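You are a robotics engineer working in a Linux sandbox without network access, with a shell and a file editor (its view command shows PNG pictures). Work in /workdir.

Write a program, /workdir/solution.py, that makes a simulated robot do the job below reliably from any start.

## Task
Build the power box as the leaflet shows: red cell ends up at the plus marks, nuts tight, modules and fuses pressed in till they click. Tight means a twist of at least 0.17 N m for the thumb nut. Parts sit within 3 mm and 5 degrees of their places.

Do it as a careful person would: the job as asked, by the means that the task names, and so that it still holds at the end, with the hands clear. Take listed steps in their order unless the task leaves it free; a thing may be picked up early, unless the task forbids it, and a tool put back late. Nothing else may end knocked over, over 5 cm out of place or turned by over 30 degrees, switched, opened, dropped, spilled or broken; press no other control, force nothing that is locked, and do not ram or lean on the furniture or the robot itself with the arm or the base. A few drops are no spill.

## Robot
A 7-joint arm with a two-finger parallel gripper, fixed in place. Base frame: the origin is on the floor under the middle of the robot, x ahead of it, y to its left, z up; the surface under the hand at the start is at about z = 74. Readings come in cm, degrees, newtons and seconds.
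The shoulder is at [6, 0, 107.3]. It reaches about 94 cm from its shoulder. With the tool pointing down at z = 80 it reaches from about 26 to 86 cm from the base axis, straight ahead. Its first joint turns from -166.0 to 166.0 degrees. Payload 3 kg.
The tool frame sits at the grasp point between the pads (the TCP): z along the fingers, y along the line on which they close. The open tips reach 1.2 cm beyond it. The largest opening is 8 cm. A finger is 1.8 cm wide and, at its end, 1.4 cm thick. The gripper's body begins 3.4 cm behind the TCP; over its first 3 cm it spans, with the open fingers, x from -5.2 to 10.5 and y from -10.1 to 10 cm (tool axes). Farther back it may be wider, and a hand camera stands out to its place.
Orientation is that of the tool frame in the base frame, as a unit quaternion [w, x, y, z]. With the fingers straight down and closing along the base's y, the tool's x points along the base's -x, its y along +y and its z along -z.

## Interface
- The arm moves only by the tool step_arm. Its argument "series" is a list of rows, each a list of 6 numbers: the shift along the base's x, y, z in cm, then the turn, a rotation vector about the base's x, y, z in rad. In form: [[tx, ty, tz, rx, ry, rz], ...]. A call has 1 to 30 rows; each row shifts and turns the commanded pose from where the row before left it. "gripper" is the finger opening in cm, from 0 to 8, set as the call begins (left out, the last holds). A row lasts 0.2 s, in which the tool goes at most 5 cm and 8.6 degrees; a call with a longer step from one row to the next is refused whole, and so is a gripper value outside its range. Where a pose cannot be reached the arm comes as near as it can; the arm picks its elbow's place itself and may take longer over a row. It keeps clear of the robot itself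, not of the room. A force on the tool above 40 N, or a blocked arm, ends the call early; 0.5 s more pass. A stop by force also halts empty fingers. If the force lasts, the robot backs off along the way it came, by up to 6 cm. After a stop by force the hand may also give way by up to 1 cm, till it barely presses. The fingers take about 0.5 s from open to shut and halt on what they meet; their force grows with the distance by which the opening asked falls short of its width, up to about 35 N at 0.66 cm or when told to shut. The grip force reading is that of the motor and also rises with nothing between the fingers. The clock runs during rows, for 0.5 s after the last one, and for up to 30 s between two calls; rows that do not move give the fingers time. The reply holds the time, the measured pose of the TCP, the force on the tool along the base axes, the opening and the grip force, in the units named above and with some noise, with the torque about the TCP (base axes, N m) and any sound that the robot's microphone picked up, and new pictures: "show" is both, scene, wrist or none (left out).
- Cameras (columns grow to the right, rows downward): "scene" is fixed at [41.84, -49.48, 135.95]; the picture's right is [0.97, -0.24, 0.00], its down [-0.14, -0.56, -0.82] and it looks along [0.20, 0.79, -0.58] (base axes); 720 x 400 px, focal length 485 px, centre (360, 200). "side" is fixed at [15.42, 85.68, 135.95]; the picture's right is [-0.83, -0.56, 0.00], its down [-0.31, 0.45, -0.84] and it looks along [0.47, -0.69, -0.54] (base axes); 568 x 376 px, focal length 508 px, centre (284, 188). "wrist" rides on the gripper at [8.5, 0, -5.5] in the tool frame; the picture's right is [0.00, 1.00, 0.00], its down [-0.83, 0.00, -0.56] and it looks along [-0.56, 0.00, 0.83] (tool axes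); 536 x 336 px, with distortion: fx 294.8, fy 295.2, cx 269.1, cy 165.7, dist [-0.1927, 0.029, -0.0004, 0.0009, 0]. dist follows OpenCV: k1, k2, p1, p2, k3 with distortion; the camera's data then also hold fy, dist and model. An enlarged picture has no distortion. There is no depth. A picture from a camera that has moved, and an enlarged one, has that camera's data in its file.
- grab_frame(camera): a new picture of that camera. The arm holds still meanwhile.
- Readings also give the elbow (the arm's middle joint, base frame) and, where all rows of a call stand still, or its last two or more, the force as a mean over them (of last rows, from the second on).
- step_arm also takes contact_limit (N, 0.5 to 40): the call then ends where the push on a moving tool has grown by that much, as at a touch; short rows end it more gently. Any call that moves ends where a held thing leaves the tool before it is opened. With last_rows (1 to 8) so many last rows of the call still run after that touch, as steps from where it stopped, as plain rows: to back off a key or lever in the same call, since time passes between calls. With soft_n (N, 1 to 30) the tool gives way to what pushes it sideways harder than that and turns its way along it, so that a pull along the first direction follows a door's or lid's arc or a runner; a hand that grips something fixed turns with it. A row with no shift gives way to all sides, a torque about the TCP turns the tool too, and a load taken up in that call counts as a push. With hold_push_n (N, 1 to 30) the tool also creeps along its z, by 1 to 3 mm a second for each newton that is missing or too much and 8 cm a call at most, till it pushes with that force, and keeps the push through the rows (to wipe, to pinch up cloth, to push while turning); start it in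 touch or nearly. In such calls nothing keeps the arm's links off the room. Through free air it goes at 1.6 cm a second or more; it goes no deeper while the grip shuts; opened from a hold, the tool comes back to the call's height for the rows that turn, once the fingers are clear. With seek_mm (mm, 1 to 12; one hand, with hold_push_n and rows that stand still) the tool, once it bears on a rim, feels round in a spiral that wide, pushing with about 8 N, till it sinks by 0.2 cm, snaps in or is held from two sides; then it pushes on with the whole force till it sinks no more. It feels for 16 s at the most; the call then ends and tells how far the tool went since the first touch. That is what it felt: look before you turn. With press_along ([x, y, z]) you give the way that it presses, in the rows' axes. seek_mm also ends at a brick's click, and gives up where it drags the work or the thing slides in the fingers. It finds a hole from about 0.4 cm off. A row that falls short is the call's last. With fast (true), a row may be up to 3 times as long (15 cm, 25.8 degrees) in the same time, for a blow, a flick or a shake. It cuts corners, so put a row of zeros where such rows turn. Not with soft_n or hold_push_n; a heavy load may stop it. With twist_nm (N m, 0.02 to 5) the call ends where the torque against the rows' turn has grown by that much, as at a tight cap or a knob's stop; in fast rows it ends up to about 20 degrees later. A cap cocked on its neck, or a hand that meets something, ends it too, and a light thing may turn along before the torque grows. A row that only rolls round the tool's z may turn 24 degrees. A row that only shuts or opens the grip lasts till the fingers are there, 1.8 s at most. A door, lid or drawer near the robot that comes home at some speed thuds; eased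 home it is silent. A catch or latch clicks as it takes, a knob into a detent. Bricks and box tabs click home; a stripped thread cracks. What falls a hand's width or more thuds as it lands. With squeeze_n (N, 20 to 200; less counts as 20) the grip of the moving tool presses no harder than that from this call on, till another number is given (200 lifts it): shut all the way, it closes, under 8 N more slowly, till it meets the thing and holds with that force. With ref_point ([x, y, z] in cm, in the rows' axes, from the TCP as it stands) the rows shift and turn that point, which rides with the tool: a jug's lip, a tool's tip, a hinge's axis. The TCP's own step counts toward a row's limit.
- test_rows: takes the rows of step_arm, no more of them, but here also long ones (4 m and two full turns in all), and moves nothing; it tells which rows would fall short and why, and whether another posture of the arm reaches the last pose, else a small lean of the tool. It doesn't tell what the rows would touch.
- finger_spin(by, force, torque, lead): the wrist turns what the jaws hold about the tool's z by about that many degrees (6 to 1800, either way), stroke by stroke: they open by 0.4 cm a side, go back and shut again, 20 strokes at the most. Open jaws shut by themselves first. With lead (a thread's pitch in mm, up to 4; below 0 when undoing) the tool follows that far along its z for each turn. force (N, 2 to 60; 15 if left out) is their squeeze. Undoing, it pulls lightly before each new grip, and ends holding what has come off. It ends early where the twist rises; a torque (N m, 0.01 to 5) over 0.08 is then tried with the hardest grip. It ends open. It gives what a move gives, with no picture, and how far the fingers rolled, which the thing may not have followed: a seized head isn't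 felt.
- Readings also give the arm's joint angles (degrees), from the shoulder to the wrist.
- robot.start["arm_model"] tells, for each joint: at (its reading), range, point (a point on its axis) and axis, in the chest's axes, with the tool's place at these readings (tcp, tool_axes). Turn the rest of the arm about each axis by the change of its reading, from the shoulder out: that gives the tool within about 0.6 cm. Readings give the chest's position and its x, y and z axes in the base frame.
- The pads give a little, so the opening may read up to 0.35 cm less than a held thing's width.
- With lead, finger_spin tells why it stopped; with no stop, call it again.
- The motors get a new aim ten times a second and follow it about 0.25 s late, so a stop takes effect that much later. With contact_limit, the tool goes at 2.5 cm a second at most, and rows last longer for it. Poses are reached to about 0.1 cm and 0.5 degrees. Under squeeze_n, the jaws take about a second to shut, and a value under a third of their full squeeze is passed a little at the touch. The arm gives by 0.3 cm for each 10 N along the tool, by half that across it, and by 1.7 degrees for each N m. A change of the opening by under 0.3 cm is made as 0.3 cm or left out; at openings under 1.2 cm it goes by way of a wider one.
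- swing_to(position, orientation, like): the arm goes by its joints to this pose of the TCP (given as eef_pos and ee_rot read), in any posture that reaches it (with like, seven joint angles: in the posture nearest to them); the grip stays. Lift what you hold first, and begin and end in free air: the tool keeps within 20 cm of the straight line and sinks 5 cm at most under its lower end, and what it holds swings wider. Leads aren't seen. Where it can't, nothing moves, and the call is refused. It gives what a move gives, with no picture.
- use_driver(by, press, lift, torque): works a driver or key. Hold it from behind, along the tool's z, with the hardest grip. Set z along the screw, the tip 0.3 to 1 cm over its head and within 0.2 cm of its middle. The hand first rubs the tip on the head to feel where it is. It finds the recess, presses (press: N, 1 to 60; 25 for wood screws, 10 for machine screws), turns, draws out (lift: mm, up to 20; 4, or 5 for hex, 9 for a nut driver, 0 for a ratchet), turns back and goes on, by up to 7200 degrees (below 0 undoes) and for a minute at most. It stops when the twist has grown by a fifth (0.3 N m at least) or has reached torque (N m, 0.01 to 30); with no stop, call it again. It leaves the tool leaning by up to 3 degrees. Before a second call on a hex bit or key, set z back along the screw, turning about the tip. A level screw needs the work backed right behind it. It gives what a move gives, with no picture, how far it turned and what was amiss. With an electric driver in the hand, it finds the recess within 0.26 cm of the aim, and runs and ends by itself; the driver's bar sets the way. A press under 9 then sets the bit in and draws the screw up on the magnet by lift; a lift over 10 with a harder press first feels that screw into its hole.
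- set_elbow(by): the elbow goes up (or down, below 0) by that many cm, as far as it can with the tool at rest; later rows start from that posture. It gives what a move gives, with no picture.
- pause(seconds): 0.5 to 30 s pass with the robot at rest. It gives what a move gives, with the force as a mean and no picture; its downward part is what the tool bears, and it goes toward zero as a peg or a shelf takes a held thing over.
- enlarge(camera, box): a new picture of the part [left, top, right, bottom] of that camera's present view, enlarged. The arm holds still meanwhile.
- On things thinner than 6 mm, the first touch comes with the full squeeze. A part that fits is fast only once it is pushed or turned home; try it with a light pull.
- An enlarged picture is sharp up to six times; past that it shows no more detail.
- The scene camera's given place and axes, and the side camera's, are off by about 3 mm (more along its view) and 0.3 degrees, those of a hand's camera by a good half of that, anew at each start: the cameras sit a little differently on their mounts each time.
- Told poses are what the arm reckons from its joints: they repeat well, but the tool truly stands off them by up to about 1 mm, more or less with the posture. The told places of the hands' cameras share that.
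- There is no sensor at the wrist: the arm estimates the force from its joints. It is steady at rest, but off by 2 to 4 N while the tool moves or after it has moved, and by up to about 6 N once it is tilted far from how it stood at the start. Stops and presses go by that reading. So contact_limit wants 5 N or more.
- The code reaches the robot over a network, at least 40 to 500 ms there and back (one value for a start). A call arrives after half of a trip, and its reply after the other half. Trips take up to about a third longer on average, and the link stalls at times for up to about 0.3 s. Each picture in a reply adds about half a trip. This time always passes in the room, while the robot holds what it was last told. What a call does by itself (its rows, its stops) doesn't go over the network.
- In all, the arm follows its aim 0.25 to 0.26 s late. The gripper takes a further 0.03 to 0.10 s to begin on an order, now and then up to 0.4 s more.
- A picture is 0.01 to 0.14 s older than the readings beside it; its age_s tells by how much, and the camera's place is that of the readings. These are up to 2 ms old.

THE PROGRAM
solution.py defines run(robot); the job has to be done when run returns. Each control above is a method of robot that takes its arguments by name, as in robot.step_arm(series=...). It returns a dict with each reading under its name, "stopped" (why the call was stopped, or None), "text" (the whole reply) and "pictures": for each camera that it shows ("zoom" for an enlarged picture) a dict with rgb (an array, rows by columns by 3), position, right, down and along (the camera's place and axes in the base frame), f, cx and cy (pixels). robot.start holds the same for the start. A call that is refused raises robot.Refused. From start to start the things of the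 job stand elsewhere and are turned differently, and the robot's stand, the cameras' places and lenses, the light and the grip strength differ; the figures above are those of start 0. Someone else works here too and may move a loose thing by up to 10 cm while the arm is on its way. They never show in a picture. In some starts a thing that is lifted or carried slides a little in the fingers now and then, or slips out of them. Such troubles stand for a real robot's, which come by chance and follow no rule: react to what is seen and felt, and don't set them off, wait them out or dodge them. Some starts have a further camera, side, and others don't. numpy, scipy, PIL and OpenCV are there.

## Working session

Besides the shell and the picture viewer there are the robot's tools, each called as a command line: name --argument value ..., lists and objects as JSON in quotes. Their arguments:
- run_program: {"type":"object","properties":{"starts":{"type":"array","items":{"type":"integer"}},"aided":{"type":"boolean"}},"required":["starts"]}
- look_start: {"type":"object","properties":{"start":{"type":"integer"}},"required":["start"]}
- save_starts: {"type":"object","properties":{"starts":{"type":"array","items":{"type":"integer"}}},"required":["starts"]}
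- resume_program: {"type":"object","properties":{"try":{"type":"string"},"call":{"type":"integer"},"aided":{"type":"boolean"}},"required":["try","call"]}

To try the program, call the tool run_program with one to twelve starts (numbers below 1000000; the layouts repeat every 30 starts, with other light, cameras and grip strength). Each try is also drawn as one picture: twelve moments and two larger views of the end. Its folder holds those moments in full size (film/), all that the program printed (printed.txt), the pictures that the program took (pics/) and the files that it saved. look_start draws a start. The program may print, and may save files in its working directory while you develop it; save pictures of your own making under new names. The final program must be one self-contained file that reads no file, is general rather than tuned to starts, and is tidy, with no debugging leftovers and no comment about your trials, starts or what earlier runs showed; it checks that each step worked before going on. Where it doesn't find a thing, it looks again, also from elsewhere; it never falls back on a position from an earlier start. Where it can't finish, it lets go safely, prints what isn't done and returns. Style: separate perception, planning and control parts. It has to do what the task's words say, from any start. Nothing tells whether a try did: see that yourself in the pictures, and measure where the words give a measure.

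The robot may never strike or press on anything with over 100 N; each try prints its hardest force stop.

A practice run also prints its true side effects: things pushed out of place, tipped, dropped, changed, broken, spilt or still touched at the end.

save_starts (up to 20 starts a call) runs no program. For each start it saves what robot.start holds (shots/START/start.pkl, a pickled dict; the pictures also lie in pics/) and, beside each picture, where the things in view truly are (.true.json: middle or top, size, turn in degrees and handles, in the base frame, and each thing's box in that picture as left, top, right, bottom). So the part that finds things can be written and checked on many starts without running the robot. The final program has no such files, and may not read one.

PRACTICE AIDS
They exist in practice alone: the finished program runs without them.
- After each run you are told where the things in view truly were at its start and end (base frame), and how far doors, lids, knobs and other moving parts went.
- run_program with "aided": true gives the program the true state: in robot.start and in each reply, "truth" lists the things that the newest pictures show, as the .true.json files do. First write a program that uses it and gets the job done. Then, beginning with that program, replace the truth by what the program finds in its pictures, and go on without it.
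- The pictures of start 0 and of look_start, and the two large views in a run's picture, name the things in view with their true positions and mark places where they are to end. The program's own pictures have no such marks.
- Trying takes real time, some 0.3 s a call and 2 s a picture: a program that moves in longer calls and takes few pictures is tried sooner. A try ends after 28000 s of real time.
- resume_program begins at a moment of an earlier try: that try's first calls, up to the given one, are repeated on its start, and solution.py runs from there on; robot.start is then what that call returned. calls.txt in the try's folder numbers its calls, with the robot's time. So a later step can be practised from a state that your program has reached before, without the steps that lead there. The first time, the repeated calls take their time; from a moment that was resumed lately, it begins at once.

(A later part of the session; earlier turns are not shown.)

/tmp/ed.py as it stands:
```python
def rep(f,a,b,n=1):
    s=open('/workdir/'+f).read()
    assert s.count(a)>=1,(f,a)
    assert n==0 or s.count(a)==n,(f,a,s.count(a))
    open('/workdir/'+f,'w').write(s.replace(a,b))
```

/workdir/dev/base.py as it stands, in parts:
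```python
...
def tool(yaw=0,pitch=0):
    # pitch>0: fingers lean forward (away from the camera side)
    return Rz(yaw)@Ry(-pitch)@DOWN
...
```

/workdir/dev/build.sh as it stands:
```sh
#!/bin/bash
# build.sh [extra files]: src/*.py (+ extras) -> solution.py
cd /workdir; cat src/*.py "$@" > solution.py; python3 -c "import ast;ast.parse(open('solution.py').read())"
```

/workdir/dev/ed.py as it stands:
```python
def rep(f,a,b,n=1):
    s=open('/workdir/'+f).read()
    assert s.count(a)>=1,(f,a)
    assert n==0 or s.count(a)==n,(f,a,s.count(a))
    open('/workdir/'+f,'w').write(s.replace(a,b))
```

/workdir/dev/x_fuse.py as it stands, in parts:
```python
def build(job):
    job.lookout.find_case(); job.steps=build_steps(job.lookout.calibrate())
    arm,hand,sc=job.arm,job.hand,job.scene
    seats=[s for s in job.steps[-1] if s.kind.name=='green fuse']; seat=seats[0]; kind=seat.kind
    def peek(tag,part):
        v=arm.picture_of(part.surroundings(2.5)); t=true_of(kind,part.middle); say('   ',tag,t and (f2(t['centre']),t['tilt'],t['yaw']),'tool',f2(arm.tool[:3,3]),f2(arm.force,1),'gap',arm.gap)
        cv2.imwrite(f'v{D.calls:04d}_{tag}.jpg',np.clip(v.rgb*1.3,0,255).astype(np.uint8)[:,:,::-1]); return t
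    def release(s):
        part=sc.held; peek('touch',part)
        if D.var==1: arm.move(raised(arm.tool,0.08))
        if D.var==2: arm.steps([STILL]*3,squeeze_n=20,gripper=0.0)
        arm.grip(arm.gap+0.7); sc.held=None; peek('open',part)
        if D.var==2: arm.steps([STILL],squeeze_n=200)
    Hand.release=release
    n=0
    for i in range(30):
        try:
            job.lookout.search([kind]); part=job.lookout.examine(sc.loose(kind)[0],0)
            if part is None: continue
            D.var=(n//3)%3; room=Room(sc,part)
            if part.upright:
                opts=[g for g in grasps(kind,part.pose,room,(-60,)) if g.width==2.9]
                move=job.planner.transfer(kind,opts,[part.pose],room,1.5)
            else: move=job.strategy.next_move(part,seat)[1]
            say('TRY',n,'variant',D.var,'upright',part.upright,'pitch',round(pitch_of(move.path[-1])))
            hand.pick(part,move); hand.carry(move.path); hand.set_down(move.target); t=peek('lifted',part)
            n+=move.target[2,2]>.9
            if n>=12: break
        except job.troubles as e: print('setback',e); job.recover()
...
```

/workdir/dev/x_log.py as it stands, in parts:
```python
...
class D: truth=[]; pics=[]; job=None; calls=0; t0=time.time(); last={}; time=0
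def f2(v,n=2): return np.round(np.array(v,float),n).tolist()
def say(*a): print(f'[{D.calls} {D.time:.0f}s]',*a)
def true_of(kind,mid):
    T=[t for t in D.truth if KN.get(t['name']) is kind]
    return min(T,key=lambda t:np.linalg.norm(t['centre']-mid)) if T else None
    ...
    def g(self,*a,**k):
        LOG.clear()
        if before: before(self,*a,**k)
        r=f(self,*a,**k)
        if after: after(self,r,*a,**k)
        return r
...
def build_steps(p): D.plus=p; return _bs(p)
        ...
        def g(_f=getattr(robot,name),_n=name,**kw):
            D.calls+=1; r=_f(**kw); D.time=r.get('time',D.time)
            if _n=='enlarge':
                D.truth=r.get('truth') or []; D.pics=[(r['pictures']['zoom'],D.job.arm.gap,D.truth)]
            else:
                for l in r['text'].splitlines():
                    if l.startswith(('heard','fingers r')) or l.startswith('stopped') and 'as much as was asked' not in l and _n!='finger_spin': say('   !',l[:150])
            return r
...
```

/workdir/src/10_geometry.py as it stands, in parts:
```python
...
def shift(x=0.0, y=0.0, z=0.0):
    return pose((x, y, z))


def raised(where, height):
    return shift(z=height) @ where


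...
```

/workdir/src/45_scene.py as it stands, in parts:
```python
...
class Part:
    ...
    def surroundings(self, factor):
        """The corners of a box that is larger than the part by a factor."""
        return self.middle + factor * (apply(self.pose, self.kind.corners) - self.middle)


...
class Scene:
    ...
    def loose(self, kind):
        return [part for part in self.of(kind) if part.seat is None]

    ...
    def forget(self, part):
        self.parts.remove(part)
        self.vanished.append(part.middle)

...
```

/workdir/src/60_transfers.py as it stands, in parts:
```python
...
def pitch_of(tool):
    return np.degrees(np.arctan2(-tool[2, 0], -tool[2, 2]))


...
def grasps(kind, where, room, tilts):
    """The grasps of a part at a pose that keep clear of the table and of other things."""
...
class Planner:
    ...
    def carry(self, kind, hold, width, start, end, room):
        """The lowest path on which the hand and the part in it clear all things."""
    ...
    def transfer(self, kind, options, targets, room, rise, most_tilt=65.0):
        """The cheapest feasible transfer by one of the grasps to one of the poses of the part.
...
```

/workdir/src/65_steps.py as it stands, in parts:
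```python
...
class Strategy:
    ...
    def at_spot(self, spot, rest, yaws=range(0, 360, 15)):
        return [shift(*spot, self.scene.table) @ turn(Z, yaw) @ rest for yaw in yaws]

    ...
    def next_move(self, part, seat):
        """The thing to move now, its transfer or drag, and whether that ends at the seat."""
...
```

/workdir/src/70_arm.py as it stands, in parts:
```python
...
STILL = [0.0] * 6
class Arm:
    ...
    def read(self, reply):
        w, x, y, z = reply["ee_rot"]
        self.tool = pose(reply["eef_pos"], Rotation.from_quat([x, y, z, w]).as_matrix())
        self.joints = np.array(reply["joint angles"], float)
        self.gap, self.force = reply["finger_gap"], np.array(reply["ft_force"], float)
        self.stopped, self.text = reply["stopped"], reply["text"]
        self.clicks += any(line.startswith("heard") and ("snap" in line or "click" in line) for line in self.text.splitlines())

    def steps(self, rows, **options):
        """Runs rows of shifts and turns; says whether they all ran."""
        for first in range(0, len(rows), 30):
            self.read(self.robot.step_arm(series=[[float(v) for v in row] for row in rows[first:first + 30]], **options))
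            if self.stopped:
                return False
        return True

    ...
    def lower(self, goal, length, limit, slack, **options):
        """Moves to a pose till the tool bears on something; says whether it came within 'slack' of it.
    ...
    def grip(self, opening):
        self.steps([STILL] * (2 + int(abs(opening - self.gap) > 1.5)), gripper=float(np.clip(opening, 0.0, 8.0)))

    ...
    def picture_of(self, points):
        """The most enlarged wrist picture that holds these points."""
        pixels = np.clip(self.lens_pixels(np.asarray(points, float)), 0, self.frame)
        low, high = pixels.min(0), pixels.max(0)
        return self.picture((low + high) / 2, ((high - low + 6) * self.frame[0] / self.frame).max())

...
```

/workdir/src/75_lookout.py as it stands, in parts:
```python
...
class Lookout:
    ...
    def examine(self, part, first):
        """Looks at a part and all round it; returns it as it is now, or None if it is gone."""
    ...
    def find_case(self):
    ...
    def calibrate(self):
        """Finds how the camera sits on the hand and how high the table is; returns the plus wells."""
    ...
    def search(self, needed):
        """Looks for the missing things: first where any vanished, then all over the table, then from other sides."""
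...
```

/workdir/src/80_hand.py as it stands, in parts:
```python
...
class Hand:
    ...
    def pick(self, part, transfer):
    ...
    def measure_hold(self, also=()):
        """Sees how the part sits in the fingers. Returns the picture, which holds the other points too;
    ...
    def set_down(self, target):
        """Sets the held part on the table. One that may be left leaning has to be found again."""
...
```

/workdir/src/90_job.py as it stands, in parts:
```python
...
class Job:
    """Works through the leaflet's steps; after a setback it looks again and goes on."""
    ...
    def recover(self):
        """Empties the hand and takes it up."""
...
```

run_program --starts '[5]' --aided true

```text
start 5: the program ran to its end; ended at 112 s after 66 calls; force stops 0; side effects: none; picture: runs/032_start5/film.png
truly, at the start (base frame, cm): power box case middle [66.9, 19.3, 79.8], turned -92.0 degrees; battery cell middle [69.2, 39.5, 77.5], turned -15.0 degrees; battery cell middle [81.5, 24.5, 75.6], turned -166.0 degrees; battery cell middle [49.8, 39.9, 75.6], turned 157.0 degrees; battery cell middle [82.2, 46.3, 77.5], turned -3.0 degrees; copper link middle [51.9, 17.7, 74.6], turned -82.0 degrees; copper link middle [57.7, 42.7, 74.6], turned -4.0 degrees; clamp plate middle [50.9, 6.4, 74.5], turned 11.0 degrees; thumb nut middle [55.6, 32.2, 74.8], turned -93.0 degrees; thumb nut middle [49.7, 30.0, 74.8], turned -95.0 degrees; yellow fuse middle [60.3, -6.5, 76.1], turned -71.0 degrees; green fuse middle [79.7, -8.3, 74.4], turned 131.0 degrees; orange fuse middle [64.2, 2.7, 74.4], turned 171.0 degrees; usb module middle [72.3, -16.3, 76.0], turned -59.0 degrees; lamp module middle [73.9, 2.5, 76.0], turned -154.0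 degrees; fuse holder middle [60.3, -6.5, 75.1], turned -71.0 degrees
truly, at the end (base frame, cm): power box case middle [66.9, 19.3, 79.8], turned -92.0 degrees; battery cell middle [69.2, 39.5, 77.5], turned -15.0 degrees; battery cell middle [81.5, 24.5, 75.6], turned -166.0 degrees; battery cell middle [49.8, 39.9, 75.6], turned 157.0 degrees; battery cell middle [82.2, 46.3, 77.5], turned -3.0 degrees; copper link middle [51.9, 17.7, 74.6], turned -82.0 degrees; copper link middle [57.7, 42.7, 74.6], turned -4.0 degrees; clamp plate middle [50.9, 6.4, 74.5], turned 11.0 degrees; thumb nut middle [55.6, 32.2, 74.8], turned -93.0 degrees; thumb nut middle [49.7, 30.0, 74.8], turned -95.0 degrees; yellow fuse middle [60.3, -6.5, 76.1], turned -71.0 degrees; green fuse middle [72.0, -5.9, 75.7], turned -60.0 degrees; orange fuse middle [64.2, 2.7, 74.4], turned 171.0 degrees; usb module middle [72.3, -16.3, 76.0], turned -59.0 degrees; lamp module middle [73.9, 2.5, 76.0], turned -154.0 degrees; fuse holder middle [60.3, -6.5, 75.1], turned -71.0 degrees
 [0.06, -0.05, -0.12] tilt 90/90 dyaw 0
[26 41s] TRY 0 variant 0 upright False pitch 0
[29 52s]  hover corr [0.06, 0.44] [[0.96, 1.0, 1.0]] true-est [0.06, 0.02, -0.12] tilt 90/90 dyaw 0
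[32 58s]  gap 3.28 [0.5, -1.4, 2.6]
[35 62s]  hold: nominal true-est [-0.07, 0.03, 0.05] tilt 90/90 dyaw 0
[35 62s]     tight [-0.06, 0.0, 0.06] [-0.2, 0.0, -0.2] sup 0.99 true-est [-0.01, 0.02, -0.01] tilt 90/90 dyaw 0
[38 67s]     touch ([68.0, -12.0, 74.5], 90, -79.0) tool [68.13, -12.1, 75.4] [1.4, -0.5, 1.0] gap 3.28
[40 69s]     open ([68.0, -12.0, 74.4], 90, -140.0) tool [68.08, -12.06, 75.38] [2.2, 0.0, 0.1] gap 4.0
[42 70s]     lifted ([68.0, -12.0, 74.4], 90, -140.0) tool [68.01, -12.08, 78.34] [2.7, -1.8, -0.9] gap 4.0
[46 76s] PLAN green fuse [68.0, -12.0, 74.5] stage [72.0, -6.0] yaw 40>-240 pitch -48>42 w 2.9 open 4.1 level 7 true-est [-0.04, 0.02, -0.12] tilt 90/90 dyaw 0
[46 76s] TRY 0 variant 0 upright False pitch 42
solution.py:680: RuntimeWarning: Mean of empty slice.
  return -2 * self.gains[(away > 0.8) & (away < 2.5), VIVID].mean()
  ret = ret.dtype.type(ret / rcount)
[49 85s]  hover corr [0.0, 0.06] [[0.96, 1.0, 1.0]] true-est [-0.05, 0.02, -0.12] tilt 90/90 dyaw 0
[52 92s]  gap 2.81 [0.4, 2.3, 2.9]
[55 98s]  hold: nominal true-est [-0.03, 0.08, 0.06] tilt 0/0 dyaw -0
[55 98s]     tight [-0.03, 0.0, 0.02] [0.0, 0.6, -0.1] sup 0.82 true-est [-0.0, 0.07, 0.04] tilt 0/1 dyaw -0
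[55 98s]     slid [0.02, -0.0, -0.0] [0.1, 3.2, -0.3] sup 0.85 true-est [-0.05, 0.08, 0.06] tilt 0/3 dyaw -0
[58 103s]     touch ([72.0, -5.9, 75.7], 1, -60.0) tool [72.53, -6.88, 77.33] [2.7, 0.5, 0.9] gap 2.81
[60 104s]     open ([72.0, -5.9, 75.7], 0, -60.0) tool [72.53, -6.88, 77.32] [2.7, 0.4, 0.5] gap 3.51
[62 106s]     lifted ([72.0, -5.9, 75.7], 0, -60.0) tool [72.53, -6.92, 80.36] [1.1, 0.9, 1.4] gap 3.51
Traceback (most recent call last):
  File "solution.py", line 2340, in run
    try: _run(robot)
         ~~~~^^^^^^^
  File "solution.py", line 2235, in run
    job.build()
    ~~~~~~~~~^^
  File "solution.py", line 2368, in build
    say('TRY',n,'variant',D.var,'upright',part.upright,'pitch',round(pitch_of(move.path[-1])))
                                                                              ^^^^^^^^^
AttributeError: 'NoneType' object has no attribute 'path'

[66 111s] END real 82 cpu 15
```

```bash
cd /workdir; python3 - <<'E'
exec(open('dev/ed.py').read())
rep('dev/x_fuse.py',"""                opts=[g for g in grasps(kind,part.pose,room,(-60,)) if g.width==2.9]
                move=job.planner.transfer(kind,opts,[part.pose],room,1.5)
""","""                opts=[g for g in grasps(kind,part.pose,room,(-60,-57)) if g.width==2.9]
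                move=job.planner.transfer(kind,opts,[part.pose],room,1.5)
                if move is None:
                    opts=[g for g in grasps(kind,part.pose,room,(0,)) if g.width==2.9]
                    move=job.planner.transfer(kind,opts,job.strategy.at_spot((68,-8),kind.rests[0],[15]),room,1.5); n-=1
""")
rep('dev/x_fuse.py',"def peek(tag,part):\n","def peek(tag,part):\n        if tag=='touch' and D.var==0: return\n")
rep('dev/x_fuse.py',"D.var=(n//3)%3","D.var=n%3")
E
dev/build.sh dev/x_log.py dev/x_fuse.py
```

```text
(no output)
```

run_program --starts '[5]' --aided true

```text
start 5: the program ran to its end; ended at 936 s after 648 calls; force stops 0; side effects: none; picture: runs/033_start5/film.png
truly, at the start (base frame, cm): power box case middle [66.9, 19.3, 79.8], turned -92.0 degrees; battery cell middle [69.2, 39.5, 77.5], turned -15.0 degrees; battery cell middle [81.5, 24.5, 75.6], turned -166.0 degrees; battery cell middle [49.8, 39.9, 75.6], turned 157.0 degrees; battery cell middle [82.2, 46.3, 77.5], turned -3.0 degrees; copper link middle [51.9, 17.7, 74.6], turned -82.0 degrees; copper link middle [57.7, 42.7, 74.6], turned -4.0 degrees; clamp plate middle [50.9, 6.4, 74.5], turned 11.0 degrees; thumb nut middle [55.6, 32.2, 74.8], turned -93.0 degrees; thumb nut middle [49.7, 30.0, 74.8], turned -95.0 degrees; yellow fuse middle [60.3, -6.5, 76.1], turned -71.0 degrees; green fuse middle [79.7, -8.3, 74.4], turned 131.0 degrees; orange fuse middle [64.2, 2.7, 74.4], turned 171.0 degrees; usb module middle [72.3, -16.3, 76.0], turned -59.0 degrees; lamp module middle [73.9, 2.5, 76.0], turned -154.0 degrees; fuse holder middle [60.3, -6.5, 75.1], turned -71.0 degrees
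truly, at the end (base frame, cm): power box case middle [66.9, 19.3, 79.8], turned -92.0 degrees; battery cell middle [69.2, 39.5, 77.5], turned -15.0 degrees; battery cell middle [81.5, 24.5, 75.6], turned -166.0 degrees; battery cell middle [49.8, 39.9, 75.6], turned 157.0 degrees; battery cell middle [82.2, 46.3, 77.5], turned -3.0 degrees; copper link middle [51.9, 17.7, 74.6], turned -82.0 degrees; copper link middle [57.7, 42.7, 74.6], turned -4.0 degrees; clamp plate middle [50.9, 6.4, 74.5], turned 11.0 degrees; thumb nut middle [55.6, 32.2, 74.8], turned -93.0 degrees; thumb nut middle [49.7, 30.0, 74.8], turned -95.0 degrees; yellow fuse middle [60.3, -6.5, 76.1], turned -71.0 degrees; green fuse middle [67.9, -8.2, 75.7], turned 15.0 degrees; orange fuse middle [64.2, 2.7, 74.4], turned 171.0 degrees; usb module middle [72.3, -16.3, 76.0], turned -59.0 degrees; lamp module middle [73.9, 2.5, 76.0], turned -154.0 degrees; fuse holder middle [60.3, -6.5, 75.1], turned -71.0 degrees
3] gap 3.51
[589 851s] TRY 0 variant 1 upright True pitch 0
[592 859s]  hover corr [0.05, 0.39] [[0.94, 1.0, 1.0]] true-est [0.09, 0.01, -0.08] tilt 0/0 dyaw 0
[595 865s]  gap 2.81 [1.2, -1.9, 0.5]
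[598 867s]  hold: nominal true-est [-0.1, -0.0, 0.1] tilt 0/0 dyaw -0
[598 867s]     tight [-0.07, 0.01, 0.07] [0.1, -0.6, -0.2] sup 0.94 true-est [-0.03, -0.01, 0.03] tilt 0/1 dyaw -0
[601 871s]     touch ([68.1, -8.1, 75.7], 1, -165.0) tool [68.02, -8.06, 77.42] [1.8, -1.6, 1.4] gap 2.81
[604 873s]     open ([68.0, -7.8, 75.7], 0, -165.0) tool [67.97, -8.02, 77.51] [1.3, -1.0, 1.0] gap 3.51
[606 875s]     lifted ([68.0, -7.8, 75.7], 0, -165.0) tool [67.94, -8.02, 80.46] [1.2, -1.4, -0.1] gap 3.51
[610 878s] TRY 0 variant 1 upright True pitch 0
[613 886s]  hover corr [0.04, 0.45] [[0.87, 1.0, 1.0]] true-est [0.06, 0.02, -0.08] tilt 0/0 dyaw -0
[616 892s]  gap 2.81 [1.1, -1.3, 1.0]
[619 894s]  hold: nominal true-est [-0.03, -0.02, 0.1] tilt 0/0 dyaw -0
[619 894s]     tight [-0.01, 0.01, 0.06] [-0.0, -0.3, 0.1] sup 0.92 true-est [-0.02, -0.03, 0.04] tilt 0/0 dyaw -0
[622 898s]     touch ([67.9, -8.0, 75.7], 0, -165.0) tool [67.82, -8.05, 77.48] [0.0, -0.9, 0.7] gap 2.81
[625 900s]     open ([67.9, -7.8, 75.7], 0, -165.0) tool [67.85, -8.02, 77.59] [0.6, -1.5, 0.2] gap 3.51
[627 902s]     lifted ([67.9, -7.8, 75.7], 0, -165.0) tool [67.82, -8.03, 80.57] [1.1, -1.4, 0.4] gap 3.51
[631 905s] TRY 0 variant 1 upright True pitch 0
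[634 913s]  hover corr [0.02, 0.23] [[0.95, 1.0, 1.0]] true-est [0.12, 0.02, -0.08] tilt 0/0 dyaw -0
[637 918s]  gap 2.81 [1.1, -0.7, 1.1]
[640 926s]  hold: nominal true-est [-0.15, 0.03, 0.1] tilt 0/0 dyaw -0
[640 926s]     tight [0.01, 0.01, 0.03] [0.1, 0.0, -0.1] sup 0.48 true-est [-0.16, 0.01, 0.07] tilt 0/0 dyaw -0
[640 926s]     slid [-0.12, -0.0, 0.16] [0.1, 2.1, -0.1] sup 0.57 true-est [-0.03, 0.03, -0.06] tilt 0/2 dyaw -0
[642 930s]     touch ([67.9, -8.1, 75.7], 0, 15.0) tool [67.94, -8.05, 77.44] [1.9, -1.3, 0.7] gap 2.81
[645 933s]     open ([67.9, -8.2, 75.7], 0, 15.0) tool [67.94, -8.03, 77.53] [1.5, -1.7, 0.7] gap 3.51
[647 934s]     lifted ([67.9, -8.2, 75.7], 0, 15.0) tool [67.95, -8.02, 80.52] [1.4, 0.0, 0.2] gap 3.51
not done: a cell with its red end up, a cell with its red end down, a cell with its red end down, a cell with its red end up, a copper link, a copper link, the clamp plate, a thumb nut, a thumb nut, the usb module, the lamp module, the yellow fuse, the green fuse, the orange fuse
[648 936s] END real 631 cpu 48
```

```bash
cd /workdir; grep -E "TRY|touch|open \(|lifted|setback" runs/033_start5/printed.txt | cut -c1-130 | sed 's/ tool.*\] \[/ F[/' | head -90
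```

```text
[26 44s] TRY 0 variant 0 upright False pitch 0
[39 70s]     open ([68.0, -12.0, 74.4], 90, -139.0) F[1.3, -1.2, 0.5] gap 4.0
[41 72s]     lifted ([68.0, -12.0, 74.4], 90, -139.0) F[1.9, -1.2, -0.1] gap 4.0
[45 77s] TRY 0 variant 0 upright False pitch 42
[58 105s]     open ([71.9, -6.0, 75.7], 1, -61.0) F[1.9, -0.2, -0.6] gap 3.51
[60 106s]     lifted ([71.9, -6.0, 75.7], 0, -61.0) F[2.3, 0.5, 0.1] gap 3.51
[64 112s] TRY 0 variant 1 upright True pitch 0
[76 137s]     touch ([68.1, -8.0, 75.7], 1, -165.0) F[0.9, -1.1, 1.4] gap 2.81
[79 139s]     open ([68.0, -8.0, 75.7], 0, -165.0) F[0.7, -0.8, 0.8] gap 3.51
[81 141s]     lifted ([68.0, -8.0, 75.7], 0, -165.0) F[0.5, -0.9, -0.6] gap 3.51
[85 144s] TRY 0 variant 1 upright True pitch 0
[97 165s]     touch ([68.0, -8.0, 75.7], 1, -165.0) F[1.5, -1.9, 2.0] gap 2.81
[100 168s]     open ([68.0, -8.2, 75.7], 0, -165.0) F[2.0, -2.0, 1.2] gap 3.51
[102 170s]     lifted ([68.0, -8.2, 75.7], 0, -165.0) F[0.8, -0.9, 0.5] gap 3.51
[106 173s] TRY 0 variant 1 upright True pitch 0
[118 193s]     touch ([68.0, -8.0, 75.7], 1, -165.0) F[0.9, -0.6, 1.5] gap 2.81
[121 195s]     open ([68.0, -7.9, 75.7], 0, -164.0) F[1.1, -0.5, -0.8] gap 3.51
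[123 197s]     lifted ([68.0, -7.9, 75.7], 0, -164.0) F[1.9, 0.1, -0.1] gap 3.51
[127 200s] TRY 0 variant 1 upright True pitch 0
[139 220s]     touch ([68.0, -8.0, 75.7], 1, -165.0) F[1.0, -0.5, 1.2] gap 2.81
[142 222s]     open ([68.0, -7.9, 75.7], 0, -165.0) F[0.9, -0.7, -0.2] gap 3.51
[144 224s]     lifted ([68.0, -7.9, 75.7], 0, -165.0) F[1.1, -0.7, 0.5] gap 3.51
[148 227s] TRY 0 variant 1 upright True pitch 0
[160 247s]     touch ([67.9, -8.0, 75.7], 0, -165.0) F[1.0, -0.8, 0.6] gap 2.81
[163 250s]     open ([67.9, -8.0, 75.7], 0, -166.0) F[0.6, -0.3, -1.0] gap 3.51
[165 251s]     lifted ([67.9, -8.0, 75.7], 0, -166.0) F[0.7, -1.2, 1.2] gap 3.51
[169 255s] TRY 0 variant 1 upright True pitch 0
[181 274s]     touch ([68.0, -8.0, 75.7], 1, -165.0) F[1.8, -0.6, 1.2] gap 2.81
[184 277s]     open ([67.9, -7.9, 75.7], 0, -165.0) F[1.4, -0.7, 0.0] gap 3.51
[186 279s]     lifted ([67.9, -7.9, 75.7], 0, -165.0) F[0.3, -0.2, 0.6] gap 3.51
[190 282s] TRY 0 variant 1 upright True pitch 0
[202 302s]     touch ([68.0, -8.0, 75.7], 0, -165.0) F[0.7, -0.6, 1.4] gap 2.81
[205 304s]     open ([67.9, -8.0, 75.7], 0, -165.0) F[1.1, -1.1, 0.9] gap 3.51
[207 306s]     lifted ([67.9, -8.0, 75.7], 0, -165.0) F[1.7, -0.7, 0.2] gap 3.51
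[211 309s] TRY 0 variant 1 upright True pitch 0
[223 334s]     touch ([68.0, -8.0, 75.7], 1, 15.0) F[0.3, -0.9, 1.2] gap 2.81
[226 337s]     open ([68.0, -8.0, 75.7], 0, 15.0) F[0.9, -0.7, 0.2] gap 3.51
[228 338s]     lifted ([68.0, -8.0, 75.7], 0, 15.0) F[1.3, -0.1, -0.2] gap 3.51
[232 345s] TRY 0 variant 1 upright True pitch 0
[244 365s]     touch ([68.1, -8.0, 75.7], 1, 15.0) F[1.3, -0.3, 1.7] gap 2.81
[247 368s]     open ([67.9, -7.9, 75.7], 0, 16.0) F[2.6, -0.7, 0.3] gap 3.51
[249 369s]     lifted ([67.9, -7.9, 75.7], 0, 16.0) F[2.0, 0.5, 0.1] gap 3.51
[253 372s] TRY 0 variant 1 upright True pitch 0
[265 392s]     touch ([68.0, -8.0, 75.7], 1, 15.0) F[0.7, -0.6, 0.9] gap 2.81
[268 395s]     open ([67.9, -7.9, 75.7], 0, 16.0) F[1.5, -0.4, 0.6] gap 3.51
[270 396s]     lifted ([67.9, -7.9, 75.7], 0, 16.0) F[0.3, 0.0, -0.7] gap 3.51
[274 400s] TRY 0 variant 1 upright True pitch 0
[286 424s]     touch ([68.1, -8.0, 75.7], 0, -165.0) F[0.6, -0.7, 1.9] gap 2.81
[289 427s]     open ([68.1, -7.9, 75.7], 0, -165.0) F[0.5, -1.2, 1.6] gap 3.51
[291 428s]     lifted ([68.1, -7.9, 75.7], 0, -165.0) F[1.3, 0.5, 1.6] gap 3.51
[295 435s] TRY 0 variant 1 upright True pitch 0
[307 455s]     touch ([68.0, -8.0, 75.7], 1, -165.0) F[0.4, -2.4, 1.4] gap 2.81
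[310 458s]     open ([67.9, -7.9, 75.7], 0, -164.0) F[1.4, -0.6, -0.6] gap 3.51
[312 459s]     lifted ([67.9, -7.9, 75.7], 0, -164.0) F[0.7, -0.4, 0.8] gap 3.51
[316 462s] TRY 0 variant 1 upright True pitch 0
[328 482s]     touch ([68.0, -8.0, 75.7], 1, -165.0) F[0.7, 0.3, 1.6] gap 2.81
[331 484s]     open ([68.0, -8.0, 75.7], 0, -165.0) F[0.3, -1.4, 1.1] gap 3.51
[333 486s]     lifted ([68.0, -8.0, 75.7], 0, -165.0) F[-0.1, -0.5, -0.7] gap 3.51
[337 489s] TRY 0 variant 1 upright True pitch 0
[349 509s]     touch ([68.1, -8.0, 75.7], 1, -165.0) F[1.1, 0.0, 1.0] gap 2.81
[352 511s]     open ([68.0, -8.0, 75.7], 0, -165.0) F[0.5, -1.7, 0.5] gap 3.51
[354 513s]     lifted ([68.0, -8.0, 75.7], 0, -165.0) F[0.6, -1.9, 1.6] gap 3.51
[358 516s] TRY 0 variant 1 upright True pitch 0
[370 536s]     touch ([68.0, -8.0, 75.7], 0, -165.0) F[0.0, -1.1, 1.4] gap 2.81
[373 538s]     open ([68.0, -8.1, 75.7], 0, -166.0) F[1.0, -1.4, 0.5] gap 3.51
[375 540s]     lifted ([68.0, -8.1, 75.7], 0, -166.0) F[1.7, -0.9, 0.3] gap 3.51
[379 543s] TRY 0 variant 1 upright True pitch 0
[391 563s]     touch ([68.0, -8.0, 75.7], 1, -165.0) F[-0.1, 1.0, 1.2] gap 2.81
[394 566s]     open ([67.8, -7.9, 75.7], 0, -164.0) F[0.1, 0.4, 0.4] gap 3.51
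[396 567s]     lifted ([67.8, -7.9, 75.7], 0, -164.0) F[1.8, -0.9, 0.0] gap 3.51
[400 571s] TRY 0 variant 1 upright True pitch 0
[412 590s]     touch ([68.1, -8.0, 75.7], 0, -165.0) F[2.3, -0.8, 1.8] gap 2.81
[415 593s]     open ([68.0, -8.0, 75.7], 0, -166.0) F[2.0, 0.8, 1.5] gap 3.51
[417 595s]     lifted ([68.0, -8.0, 75.7], 0, -166.0) F[0.3, -1.2, -0.8] gap 3.51
[421 598s] TRY 0 variant 1 upright True pitch 0
[433 618s]     touch ([68.0, -8.0, 75.7], 0, -165.0) F[1.5, -1.2, 1.0] gap 2.81
[436 620s]     open ([68.0, -8.0, 75.7], 0, -165.0) F[1.9, -1.0, 0.2] gap 3.51
[438 622s]     lifted ([68.0, -8.0, 75.7], 0, -165.0) F[0.6, -1.9, -0.4] gap 3.51
[442 625s] TRY 0 variant 1 upright True pitch 0
[454 650s]     touch ([68.0, -8.1, 75.7], 0, 15.0) F[0.3, -1.1, 0.8] gap 2.81
[457 653s]     open ([68.0, -8.0, 75.7], 0, 15.0) F[1.3, -0.8, 0.1] gap 3.51
[459 654s]     lifted ([68.0, -8.0, 75.7], 0, 15.0) F[1.6, 0.1, 0.9] gap 3.51
[463 661s] TRY 0 variant 1 upright True pitch 0
[475 686s]     touch ([67.9, -8.0, 75.7], 0, -165.0) F[1.1, -0.5, 2.7] gap 2.81
[478 689s]     open ([67.9, -8.1, 75.7], 0, -165.0) F[0.8, -1.1, 1.7] gap 3.51
[480 690s]     lifted ([67.9, -8.1, 75.7], 0, -165.0) F[0.9, -0.2, -1.3] gap 3.51
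[484 697s] TRY 0 variant 1 upright True pitch 0
[496 717s]     touch ([68.1, -8.0, 75.7], 1, -165.0) F[1.5, -0.2, 2.7] gap 2.81
[499 720s]     open ([68.0, -8.0, 75.7], 0, -165.0) F[2.3, -1.0, 1.4] gap 3.51
[501 721s]     lifted ([68.1, -8.0, 75.7], 0, -165.0) F[1.6, 0.0, -0.3] gap 3.51
```

```bash
cd /workdir; cat > dev/x_fuse.py <<'E'
def build(job):
    job.lookout.find_case(); job.steps=build_steps(job.lookout.calibrate())
    arm,hand,sc=job.arm,job.hand,job.scene
    seat=job.steps[-1][0]; kind=seat.kind
    def peek(tag,part):
        v=arm.picture_of(part.surroundings(2.5)); t=true_of(kind,part.middle); say('   ',tag,t and (f2(t['centre']),t['tilt'],t['yaw']),'tool',f2(arm.tool[:3,3]),f2(arm.force,1),'gap',arm.gap)
        return t
    job.lookout.search([kind]); n=0
    for i in range(8):
        try:
            job.lookout.search([kind]); part=job.lookout.examine(sc.loose(kind)[0],0)
            if part is None: continue
            move=job.strategy.next_move(part,seat)[1]
            hand.pick(part,move); hand.carry(move.path)
            if move.target[2,2]<.9: hand.set_down(move.target); continue
            hand.measure_hold(); goal=move.target@sc.hold; sc.held=None; part.pose=move.target
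            while n<24:
                var=n%4; n+=1
                arm.move(raised(goal,0.9)); arm.lower(raised(goal,-0.4),0.12,5,0.75)
                say('TRY',n,'variant',var,'pitch',round(pitch_of(goal)),'gap',arm.gap,f2(arm.force,1),'dz',round(arm.tool[2,3]-goal[2,3],2))
                if var==1: arm.move(raised(arm.tool,0.1))
                if var==2: arm.steps([STILL]*3,squeeze_n=20,gripper=0.0); say('  soft gap',arm.gap)
                if var==3: arm.steps([STILL]*2,gripper=arm.gap+0.1); say('  soft gap',arm.gap)
                arm.grip(arm.gap+0.7); t=peek('open',part)
                if var==2: arm.steps([STILL],squeeze_n=200)
                if t is None or t['tilt']>20: break
                arm.grip(0.0)
            if n>=24: break
            arm.move(raised(arm.tool,3),1.0); sc.forget(part)
        except job.troubles as e: print('setback',e); job.recover()
Job.build=build
E
dev/build.sh dev/x_log.py dev/x_fuse.py
```

```text
(no output)
```

run_program --starts '[2]' --aided true

```text
start 2: the program ran to its end; ended at 301 s after 191 calls; force stops 0; side effects: pb fuse0 is still touched; picture: runs/034_start2/film.png
truly, at the start (base frame, cm): power box case middle [66.0, 5.5, 79.8], turned -91.0 degrees; battery cell middle [66.9, 23.2, 77.5], turned 10.0 degrees; battery cell middle [80.5, 22.3, 75.6], turned 12.0 degrees; battery cell middle [74.7, 22.1, 77.5], turned -85.0 degrees; battery cell middle [60.4, 32.7, 77.5], turned -20.0 degrees; copper link middle [47.4, 20.3, 74.6], turned -78.0 degrees; copper link middle [74.2, 38.9, 74.6], turned 164.0 degrees; clamp plate middle [47.6, 2.6, 74.5], turned -84.0 degrees; thumb nut middle [46.3, 13.8, 74.8], turned -81.0 degrees; thumb nut middle [54.2, 10.1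, 74.8], turned 79.0 degrees; yellow fuse middle [54.9, -15.9, 74.4], turned 19.0 degrees; green fuse middle [56.1, -32.9, 74.4], turned 144.0 degrees; orange fuse middle [70.2, -15.2, 74.4], turned -6.0 degrees; usb module middle [71.5, -24.0, 76.0], turned 159.0 degrees; lamp module middle [80.4, -11.9, 76.0], turned 166.0 degrees
truly, at the end (base frame, cm): power box case middle [66.0, 5.5, 79.8], turned -91.0 degrees; battery cell middle [66.9, 23.2, 77.5], turned 10.0 degrees; battery cell middle [80.5, 22.3, 75.6], turned 12.0 degrees; battery cell middle [74.7, 22.1, 77.5], turned -85.0 degrees; battery cell middle [60.4, 32.7, 77.5], turned -20.0 degrees; copper link middle [47.4, 20.3, 74.6], turned -78.0 degrees; copper link middle [74.2, 38.9, 74.6], turned 164.0 degrees; clamp plate middle [47.6, 2.6, 74.5], turned -84.0 degrees; thumb nut middle [46.3, 13.8, 74.8], turned -81.0 degrees; thumb nut middle [54.2, 10.1, 74.8], turned 79.0 degrees; yellow fuse middle [52.2, -16.3, 91.8], turned -60.0 degrees; green fuse middle [56.1, -32.9, 74.4], turned 144.0 degrees; orange fuse middle [70.2, -15.2, 74.4], turned -6.0 degrees; usb module middle [71.5, -24.0, 76.0], turned 159.0 degrees; lamp module middle [80.4, -11.9, 76.0], turned 166.0 degrees; fuse holder middle [63.0, -18.5, 75.1], turned -90.0 degrees
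 tool [52.54, -16.94, 77.69] [-2.1, -1.7, -0.4] gap 3.49
[115 194s] TRY 14 variant 1 pitch -59 gap 2.82 [-0.9, -1.0, 1.7] dz 0.42
[118 197s]     open ([52.2, -16.1, 75.7], 0, -60.0) tool [52.59, -16.91, 77.8] [-0.3, -1.3, 0.6] gap 3.49
[122 204s] TRY 15 variant 2 pitch -59 gap 2.78 [-1.2, -1.8, 1.8] dz 0.52
[123 205s]   soft gap 2.82
[125 207s]     open ([52.1, -16.2, 75.7], 0, -60.0) tool [52.52, -16.97, 77.83] [-0.7, -2.1, 0.7] gap 3.52
[130 215s] TRY 16 variant 3 pitch -59 gap 2.78 [-1.1, -1.0, 0.6] dz 0.53
[131 217s]   soft gap 2.91
[133 218s]     open ([52.1, -16.2, 75.7], 0, -60.0) tool [52.52, -16.98, 77.82] [-1.0, -1.0, 0.4] gap 3.58
[137 226s] TRY 17 variant 0 pitch -59 gap 2.78 [-1.8, -1.0, 0.4] dz 0.51
[139 227s]     open ([52.1, -16.2, 75.7], 0, -61.0) tool [52.51, -16.97, 77.82] [-1.6, -1.8, -0.4] gap 3.49
[143 234s] TRY 18 variant 1 pitch -59 gap 2.78 [0.2, -0.5, 1.6] dz 0.52
[146 237s]     open ([52.1, -16.1, 75.7], 0, -61.0) tool [52.55, -16.93, 77.91] [-0.6, 0.0, 1.0] gap 3.49
[150 244s] TRY 19 variant 2 pitch -59 gap 2.78 [-1.5, -0.2, 0.8] dz 0.59
[151 245s]   soft gap 2.82
[153 247s]     open ([52.1, -16.1, 75.7], 0, -61.0) tool [52.54, -16.9, 77.88] [-1.4, 0.2, -0.2] gap 3.52
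[158 255s] TRY 20 variant 3 pitch -59 gap 2.78 [-2.5, -1.7, 1.1] dz 0.62
[159 257s]   soft gap 2.91
[161 258s]     open ([52.1, -16.3, 75.7], 1, -60.0) tool [52.54, -16.94, 77.91] [-1.3, -2.0, 0.8] gap 3.58
[165 265s] TRY 21 variant 0 pitch -59 gap 2.82 [-1.5, -0.9, 2.0] dz 0.6
[167 267s]     open ([52.2, -16.3, 75.7], 0, -60.0) tool [52.52, -16.95, 77.9] [-1.5, -0.8, 1.6] gap 3.49
[171 274s] TRY 22 variant 1 pitch -59 gap 2.82 [-1.3, -1.1, 1.2] dz 0.58
[174 276s]     open ([52.2, -16.3, 75.7], 0, -60.0) tool [52.54, -16.94, 78.01] [-1.4, -1.2, 1.0] gap 3.49
[178 283s] TRY 23 variant 2 pitch -59 gap 2.82 [-1.2, -0.2, 1.1] dz 0.7
[179 284s]   soft gap 2.82
[181 286s]     open ([52.2, -16.3, 75.7], 0, -60.0) tool [52.53, -16.96, 78.0] [-1.1, -0.1, 0.9] gap 3.52
[186 294s] TRY 24 variant 3 pitch -59 gap 2.82 [-0.8, 0.3, 1.2] dz 0.7
[187 295s]   soft gap 2.91
[189 297s]     open ([52.2, -16.3, 75.7], 0, -60.0) tool [52.53, -16.95, 78.0] [-0.7, 0.3, 1.0] gap 3.58
not done: a cell with its red end up, a cell with its red end down, a cell with its red end down, a cell with its red end up, a copper link, a copper link, the clamp plate, a thumb nut, a thumb nut, the usb module, the lamp module, the yellow fuse, the green fuse, the orange fuse
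[191 301s] END real 209 cpu 11
```

```bash
cd /workdir; grep -E "TRY|soft|open \(|PLAN|setback" runs/034_start2/printed.txt | cut -c1-130 | sed 's/ tool.*\] \[/ F[/' | head -90
```

```text
[24 45s] PLAN yellow fuse [54.9, -15.9, 74.5] stage [52.0, -16.0] yaw 19>-60 pitch 30>-60 w 2.9 open 4.9 level 5 true-est [0.0, 0.
[34 75s] TRY 1 variant 0 pitch -59 gap 2.78 [-1.2, -1.6, 1.9] dz 0.12
[36 76s]     open ([52.0, -16.0, 75.7], 0, -61.0) F[-1.8, -2.2, 0.3] gap 3.49
[39 82s] TRY 2 variant 1 pitch -59 gap 2.82 [-1.1, -1.5, 1.0] dz 0.09
[42 85s]     open ([52.1, -16.0, 75.7], 0, -61.0) F[-0.7, -1.2, 0.9] gap 3.49
[45 91s] TRY 3 variant 2 pitch -59 gap 2.78 [-2.4, 0.1, 2.1] dz 0.19
[46 92s]   soft gap 2.82
[48 94s]     open ([52.0, -16.0, 75.7], 0, -61.0) F[-2.4, 0.1, 1.8] gap 3.52
[52 101s] TRY 4 variant 3 pitch -59 gap 2.78 [-1.6, -1.0, 1.2] dz 0.18
[53 103s]   soft gap 2.91
[55 105s]     open ([52.0, -16.1, 75.7], 0, -60.0) F[-0.4, -0.6, 0.3] gap 3.58
[58 111s] TRY 5 variant 0 pitch -59 gap 2.82 [-1.4, -0.8, 1.1] dz 0.17
[60 112s]     open ([52.1, -16.1, 75.7], 0, -60.0) F[-1.3, -0.1, 0.7] gap 3.49
[63 118s] TRY 6 variant 1 pitch -59 gap 2.82 [-1.8, 0.3, 0.1] dz 0.19
[66 121s]     open ([52.2, -16.1, 75.7], 0, -60.0) F[-1.8, -0.5, -0.4] gap 3.49
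[69 127s] TRY 7 variant 2 pitch -59 gap 2.82 [0.2, -0.4, 0.2] dz 0.26
[70 129s]   soft gap 2.82
[72 130s]     open ([52.1, -16.2, 75.7], 0, -61.0) F[-0.4, -0.3, -0.6] gap 3.52
[76 137s] TRY 8 variant 3 pitch -59 gap 2.82 [-1.7, -1.0, 1.0] dz 0.27
[77 139s]   soft gap 2.91
[79 140s]     open ([52.0, -16.2, 75.7], 0, -60.0) F[-1.8, -1.0, 0.6] gap 3.58
[82 146s] TRY 9 variant 0 pitch -59 gap 2.82 [-1.3, -2.2, 0.7] dz 0.3
[84 148s]     open ([52.1, -16.2, 75.7], 0, -60.0) F[-1.2, -2.5, -0.4] gap 3.49
[87 154s] TRY 10 variant 1 pitch -59 gap 2.82 [-0.6, -1.4, 2.2] dz 0.3
[90 156s]     open ([52.1, -16.2, 75.7], 0, -59.0) F[-1.3, -1.2, 1.0] gap 3.49
[94 163s] TRY 11 variant 2 pitch -59 gap 2.82 [-3.6, -0.7, 1.9] dz 0.41
[95 165s]   soft gap 2.82
[97 166s]     open ([52.1, -16.2, 75.7], 0, -60.0) F[-2.6, -0.3, 1.2] gap 3.52
[102 175s] TRY 12 variant 3 pitch -59 gap 2.82 [-0.4, -2.5, -0.1] dz 0.38
[103 177s]   soft gap 2.91
[105 178s]     open ([52.2, -16.2, 75.7], 0, -60.0) F[-0.3, -2.4, -0.4] gap 3.58
[109 186s] TRY 13 variant 0 pitch -59 gap 2.82 [-2.0, -2.0, 0.3] dz 0.38
[111 187s]     open ([52.1, -16.2, 75.7], 0, -60.0) F[-2.1, -1.7, -0.4] gap 3.49
[115 194s] TRY 14 variant 1 pitch -59 gap 2.82 [-0.9, -1.0, 1.7] dz 0.42
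[118 197s]     open ([52.2, -16.1, 75.7], 0, -60.0) F[-0.3, -1.3, 0.6] gap 3.49
[122 204s] TRY 15 variant 2 pitch -59 gap 2.78 [-1.2, -1.8, 1.8] dz 0.52
[123 205s]   soft gap 2.82
[125 207s]     open ([52.1, -16.2, 75.7], 0, -60.0) F[-0.7, -2.1, 0.7] gap 3.52
[130 215s] TRY 16 variant 3 pitch -59 gap 2.78 [-1.1, -1.0, 0.6] dz 0.53
[131 217s]   soft gap 2.91
[133 218s]     open ([52.1, -16.2, 75.7], 0, -60.0) F[-1.0, -1.0, 0.4] gap 3.58
[137 226s] TRY 17 variant 0 pitch -59 gap 2.78 [-1.8, -1.0, 0.4] dz 0.51
[139 227s]     open ([52.1, -16.2, 75.7], 0, -61.0) F[-1.6, -1.8, -0.4] gap 3.49
[143 234s] TRY 18 variant 1 pitch -59 gap 2.78 [0.2, -0.5, 1.6] dz 0.52
[146 237s]     open ([52.1, -16.1, 75.7], 0, -61.0) F[-0.6, 0.0, 1.0] gap 3.49
[150 244s] TRY 19 variant 2 pitch -59 gap 2.78 [-1.5, -0.2, 0.8] dz 0.59
[151 245s]   soft gap 2.82
[153 247s]     open ([52.1, -16.1, 75.7], 0, -61.0) F[-1.4, 0.2, -0.2] gap 3.52
[158 255s] TRY 20 variant 3 pitch -59 gap 2.78 [-2.5, -1.7, 1.1] dz 0.62
[159 257s]   soft gap 2.91
[161 258s]     open ([52.1, -16.3, 75.7], 1, -60.0) F[-1.3, -2.0, 0.8] gap 3.58
[165 265s] TRY 21 variant 0 pitch -59 gap 2.82 [-1.5, -0.9, 2.0] dz 0.6
[167 267s]     open ([52.2, -16.3, 75.7], 0, -60.0) F[-1.5, -0.8, 1.6] gap 3.49
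[171 274s] TRY 22 variant 1 pitch -59 gap 2.82 [-1.3, -1.1, 1.2] dz 0.58
[174 276s]     open ([52.2, -16.3, 75.7], 0, -60.0) F[-1.4, -1.2, 1.0] gap 3.49
[178 283s] TRY 23 variant 2 pitch -59 gap 2.82 [-1.2, -0.2, 1.1] dz 0.7
[179 284s]   soft gap 2.82
[181 286s]     open ([52.2, -16.3, 75.7], 0, -60.0) F[-1.1, -0.1, 0.9] gap 3.52
[186 294s] TRY 24 variant 3 pitch -59 gap 2.82 [-0.8, 0.3, 1.2] dz 0.7
[187 295s]   soft gap 2.91
[189 297s]     open ([52.2, -16.3, 75.7], 0, -60.0) F[-0.7, 0.3, 1.0] gap 3.58
```

```bash
cd /workdir; python3 - <<'E'
s=open('dev/x_fuse.py').read()
a=s.index("            while n<24:"); b=s.index("        except job.troubles")
s=s[:a]+'''            while n<40:
                var=n%2; n+=1
                arm.move(raised(goal,0.9)); arm.lower(raised(goal,-0.4),0.12,5,0.75)
                say('TRY',n,'variant',var,'pitch',round(pitch_of(goal)),'gap',arm.gap,f2(arm.force,1),'dz',round(arm.tool[2,3]-goal[2,3],2))
                arm.grip(arm.gap+(0.7,1.8)[var]); t0=arm.tool
                arm.move(raised(arm.tool,3.0),1.0); t=peek('open',part)
                if t is None or t['tilt']>20: break
                d=np.r_[(t['centre']-part.middle)[:2],0]*0.7
                arm.move(shift(*d)@raised(goal,0.5),1.0,gripper=4.9); arm.move(shift(*d)@raised(goal,0.1)); arm.grip(0.0)
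            if n>=40: break
            sc.forget(part)
'''+s[b:]
s=s.replace("range(8)","range(16)")
open('dev/x_fuse.py','w').write(s)
E
dev/build.sh dev/x_log.py dev/x_fuse.py
```

```text
(no output)
```

run_program --starts '[2]' --aided true

```text
start 2: the program ran to its end; ended at 577 s after 365 calls; force stops 0; side effects: pb fuse0 is still touched; picture: runs/035_start2/film.png
truly, at the start (base frame, cm): power box case middle [66.0, 5.5, 79.8], turned -91.0 degrees; battery cell middle [66.9, 23.2, 77.5], turned 10.0 degrees; battery cell middle [80.5, 22.3, 75.6], turned 12.0 degrees; battery cell middle [74.7, 22.1, 77.5], turned -85.0 degrees; battery cell middle [60.4, 32.7, 77.5], turned -20.0 degrees; copper link middle [47.4, 20.3, 74.6], turned -78.0 degrees; copper link middle [74.2, 38.9, 74.6], turned 164.0 degrees; clamp plate middle [47.6, 2.6, 74.5], turned -84.0 degrees; thumb nut middle [46.3, 13.8, 74.8], turned -81.0 degrees; thumb nut middle [54.2, 10.1, 74.8], turned 79.0 degrees; yellow fuse middle [54.9, -15.9, 74.4], turned 19.0 degrees; green fuse middle [56.1, -32.9, 74.4], turned 144.0 degrees; orange fuse middle [70.2, -15.2, 74.4], turned -6.0 degrees; usb module middle [71.5, -24.0, 76.0], turned 159.0 degrees; lamp module middle [80.4, -11.9, 76.0], turned 166.0 degrees
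truly, at the end (base frame, cm): power box case middle [66.0, 5.5, 79.8], turned -91.0 degrees; battery cell middle [66.9, 23.2, 77.5], turned 10.0 degrees; battery cell middle [80.5, 22.3, 75.6], turned 12.0 degrees; battery cell middle [74.7, 22.1, 77.5], turned -85.0 degrees; battery cell middle [60.4, 32.7, 77.5], turned -20.0 degrees; copper link middle [47.4, 20.3, 74.6], turned -78.0 degrees; copper link middle [74.2, 38.9, 74.6], turned 164.0 degrees; clamp plate middle [47.6, 2.6, 74.5], turned -84.0 degrees; thumb nut middle [46.3, 13.8, 74.8], turned -81.0 degrees; thumb nut middle [54.2, 10.1, 74.8], turned 79.0 degrees; yellow fuse middle [52.1, -13.9, 92.2], turned -89.0 degrees; green fuse middle [56.1, -32.9, 74.4], turned 144.0 degrees; orange fuse middle [70.2, -15.2, 74.4], turned -6.0 degrees; usb module middle [71.5, -24.0, 76.0], turned 159.0 degrees; lamp module middle [80.4, -11.9, 76.0], turned 166.0 degrees; fuse holder middle [63.0, -18.5, 75.1], turned -90.0 degrees
ool [52.02, -15.0, 80.63] [0.6, 0.1, -0.2] gap 4.61
[270 435s] TRY 29 variant 0 pitch 42 gap 2.82 [-2.1, -1.0, 2.1] dz 0.13
[273 438s]     open ([52.1, -14.0, 75.7], 0, -89.0) tool [52.02, -15.09, 80.5] [-2.3, -0.6, 1.0] gap 3.49
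[278 447s] TRY 30 variant 1 pitch 42 gap 2.82 [-0.3, 0.0, 2.0] dz 0.15
[281 451s]     open ([52.0, -14.0, 75.7], 0, -89.0) tool [51.97, -15.08, 80.56] [1.2, -1.6, -0.1] gap 4.61
[286 460s] TRY 31 variant 0 pitch 42 gap 2.82 [-0.8, 0.5, 2.5] dz 0.16
[289 463s]     open ([52.1, -14.0, 75.7], 0, -89.0) tool [52.03, -15.03, 80.6] [0.3, -1.7, -0.6] gap 3.49
[294 471s] TRY 32 variant 1 pitch 42 gap 2.78 [0.4, -1.3, 2.0] dz 0.15
[297 475s]     open ([52.0, -13.9, 75.7], 0, -88.0) tool [51.95, -15.02, 80.55] [-0.2, 0.2, -0.3] gap 4.58
[302 483s] TRY 33 variant 0 pitch 42 gap 2.82 [0.7, -0.4, 0.4] dz 0.12
[305 486s]     open ([52.1, -13.9, 75.7], 0, -88.0) tool [52.03, -15.06, 80.48] [-1.7, -1.9, 1.5] gap 3.52
[310 495s] TRY 34 variant 1 pitch 42 gap 2.78 [0.2, -1.8, 2.0] dz 0.14
[313 498s]     open ([52.1, -13.9, 75.7], 0, -87.0) tool [52.03, -15.03, 80.56] [-0.2, -0.3, -0.7] gap 4.58
[318 506s] TRY 35 variant 0 pitch 42 gap 2.78 [-0.9, -1.2, 2.0] dz 0.21
[321 509s]     open ([51.9, -13.8, 75.7], 0, -88.0) tool [52.0, -15.01, 80.61] [-1.2, -1.2, 0.8] gap 3.49
[326 518s] TRY 36 variant 1 pitch 42 gap 2.82 [0.8, -1.3, 1.6] dz 0.08
[329 522s]     open ([52.0, -14.0, 75.7], 0, -88.0) tool [51.99, -15.14, 80.45] [-0.5, -1.1, -0.7] gap 4.61
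[334 530s] TRY 37 variant 0 pitch 42 gap 2.82 [-0.5, -1.5, 1.2] dz 0.13
[337 534s]     open ([52.0, -14.0, 75.7], 0, -88.0) tool [51.98, -15.1, 80.5] [-1.0, -0.3, 0.4] gap 3.49
[342 543s] TRY 38 variant 1 pitch 42 gap 2.82 [0.0, -1.4, 0.9] dz 0.09
[345 546s]     open ([52.0, -14.0, 75.7], 0, -88.0) tool [52.01, -15.08, 80.51] [-0.8, 0.8, 0.1] gap 4.61
[350 555s] TRY 39 variant 0 pitch 42 gap 2.82 [-0.6, -0.9, 1.2] dz 0.15
[353 558s]     open ([52.1, -14.1, 75.7], 0, -88.0) tool [52.05, -15.08, 80.54] [-0.4, 0.0, 0.1] gap 3.49
[358 567s] TRY 40 variant 1 pitch 42 gap 2.78 [-0.8, 0.1, 2.8] dz 0.18
[361 570s]     open ([52.1, -14.0, 75.7], 0, -88.0) tool [52.04, -15.12, 80.58] [-0.4, -1.2, -0.2] gap 4.58
not done: a cell with its red end up, a cell with its red end down, a cell with its red end down, a cell with its red end up, a copper link, a copper link, the clamp plate, a thumb nut, a thumb nut, the usb module, the lamp module, the yellow fuse, the green fuse, the orange fuse
[365 577s] END real 388 cpu 14
```

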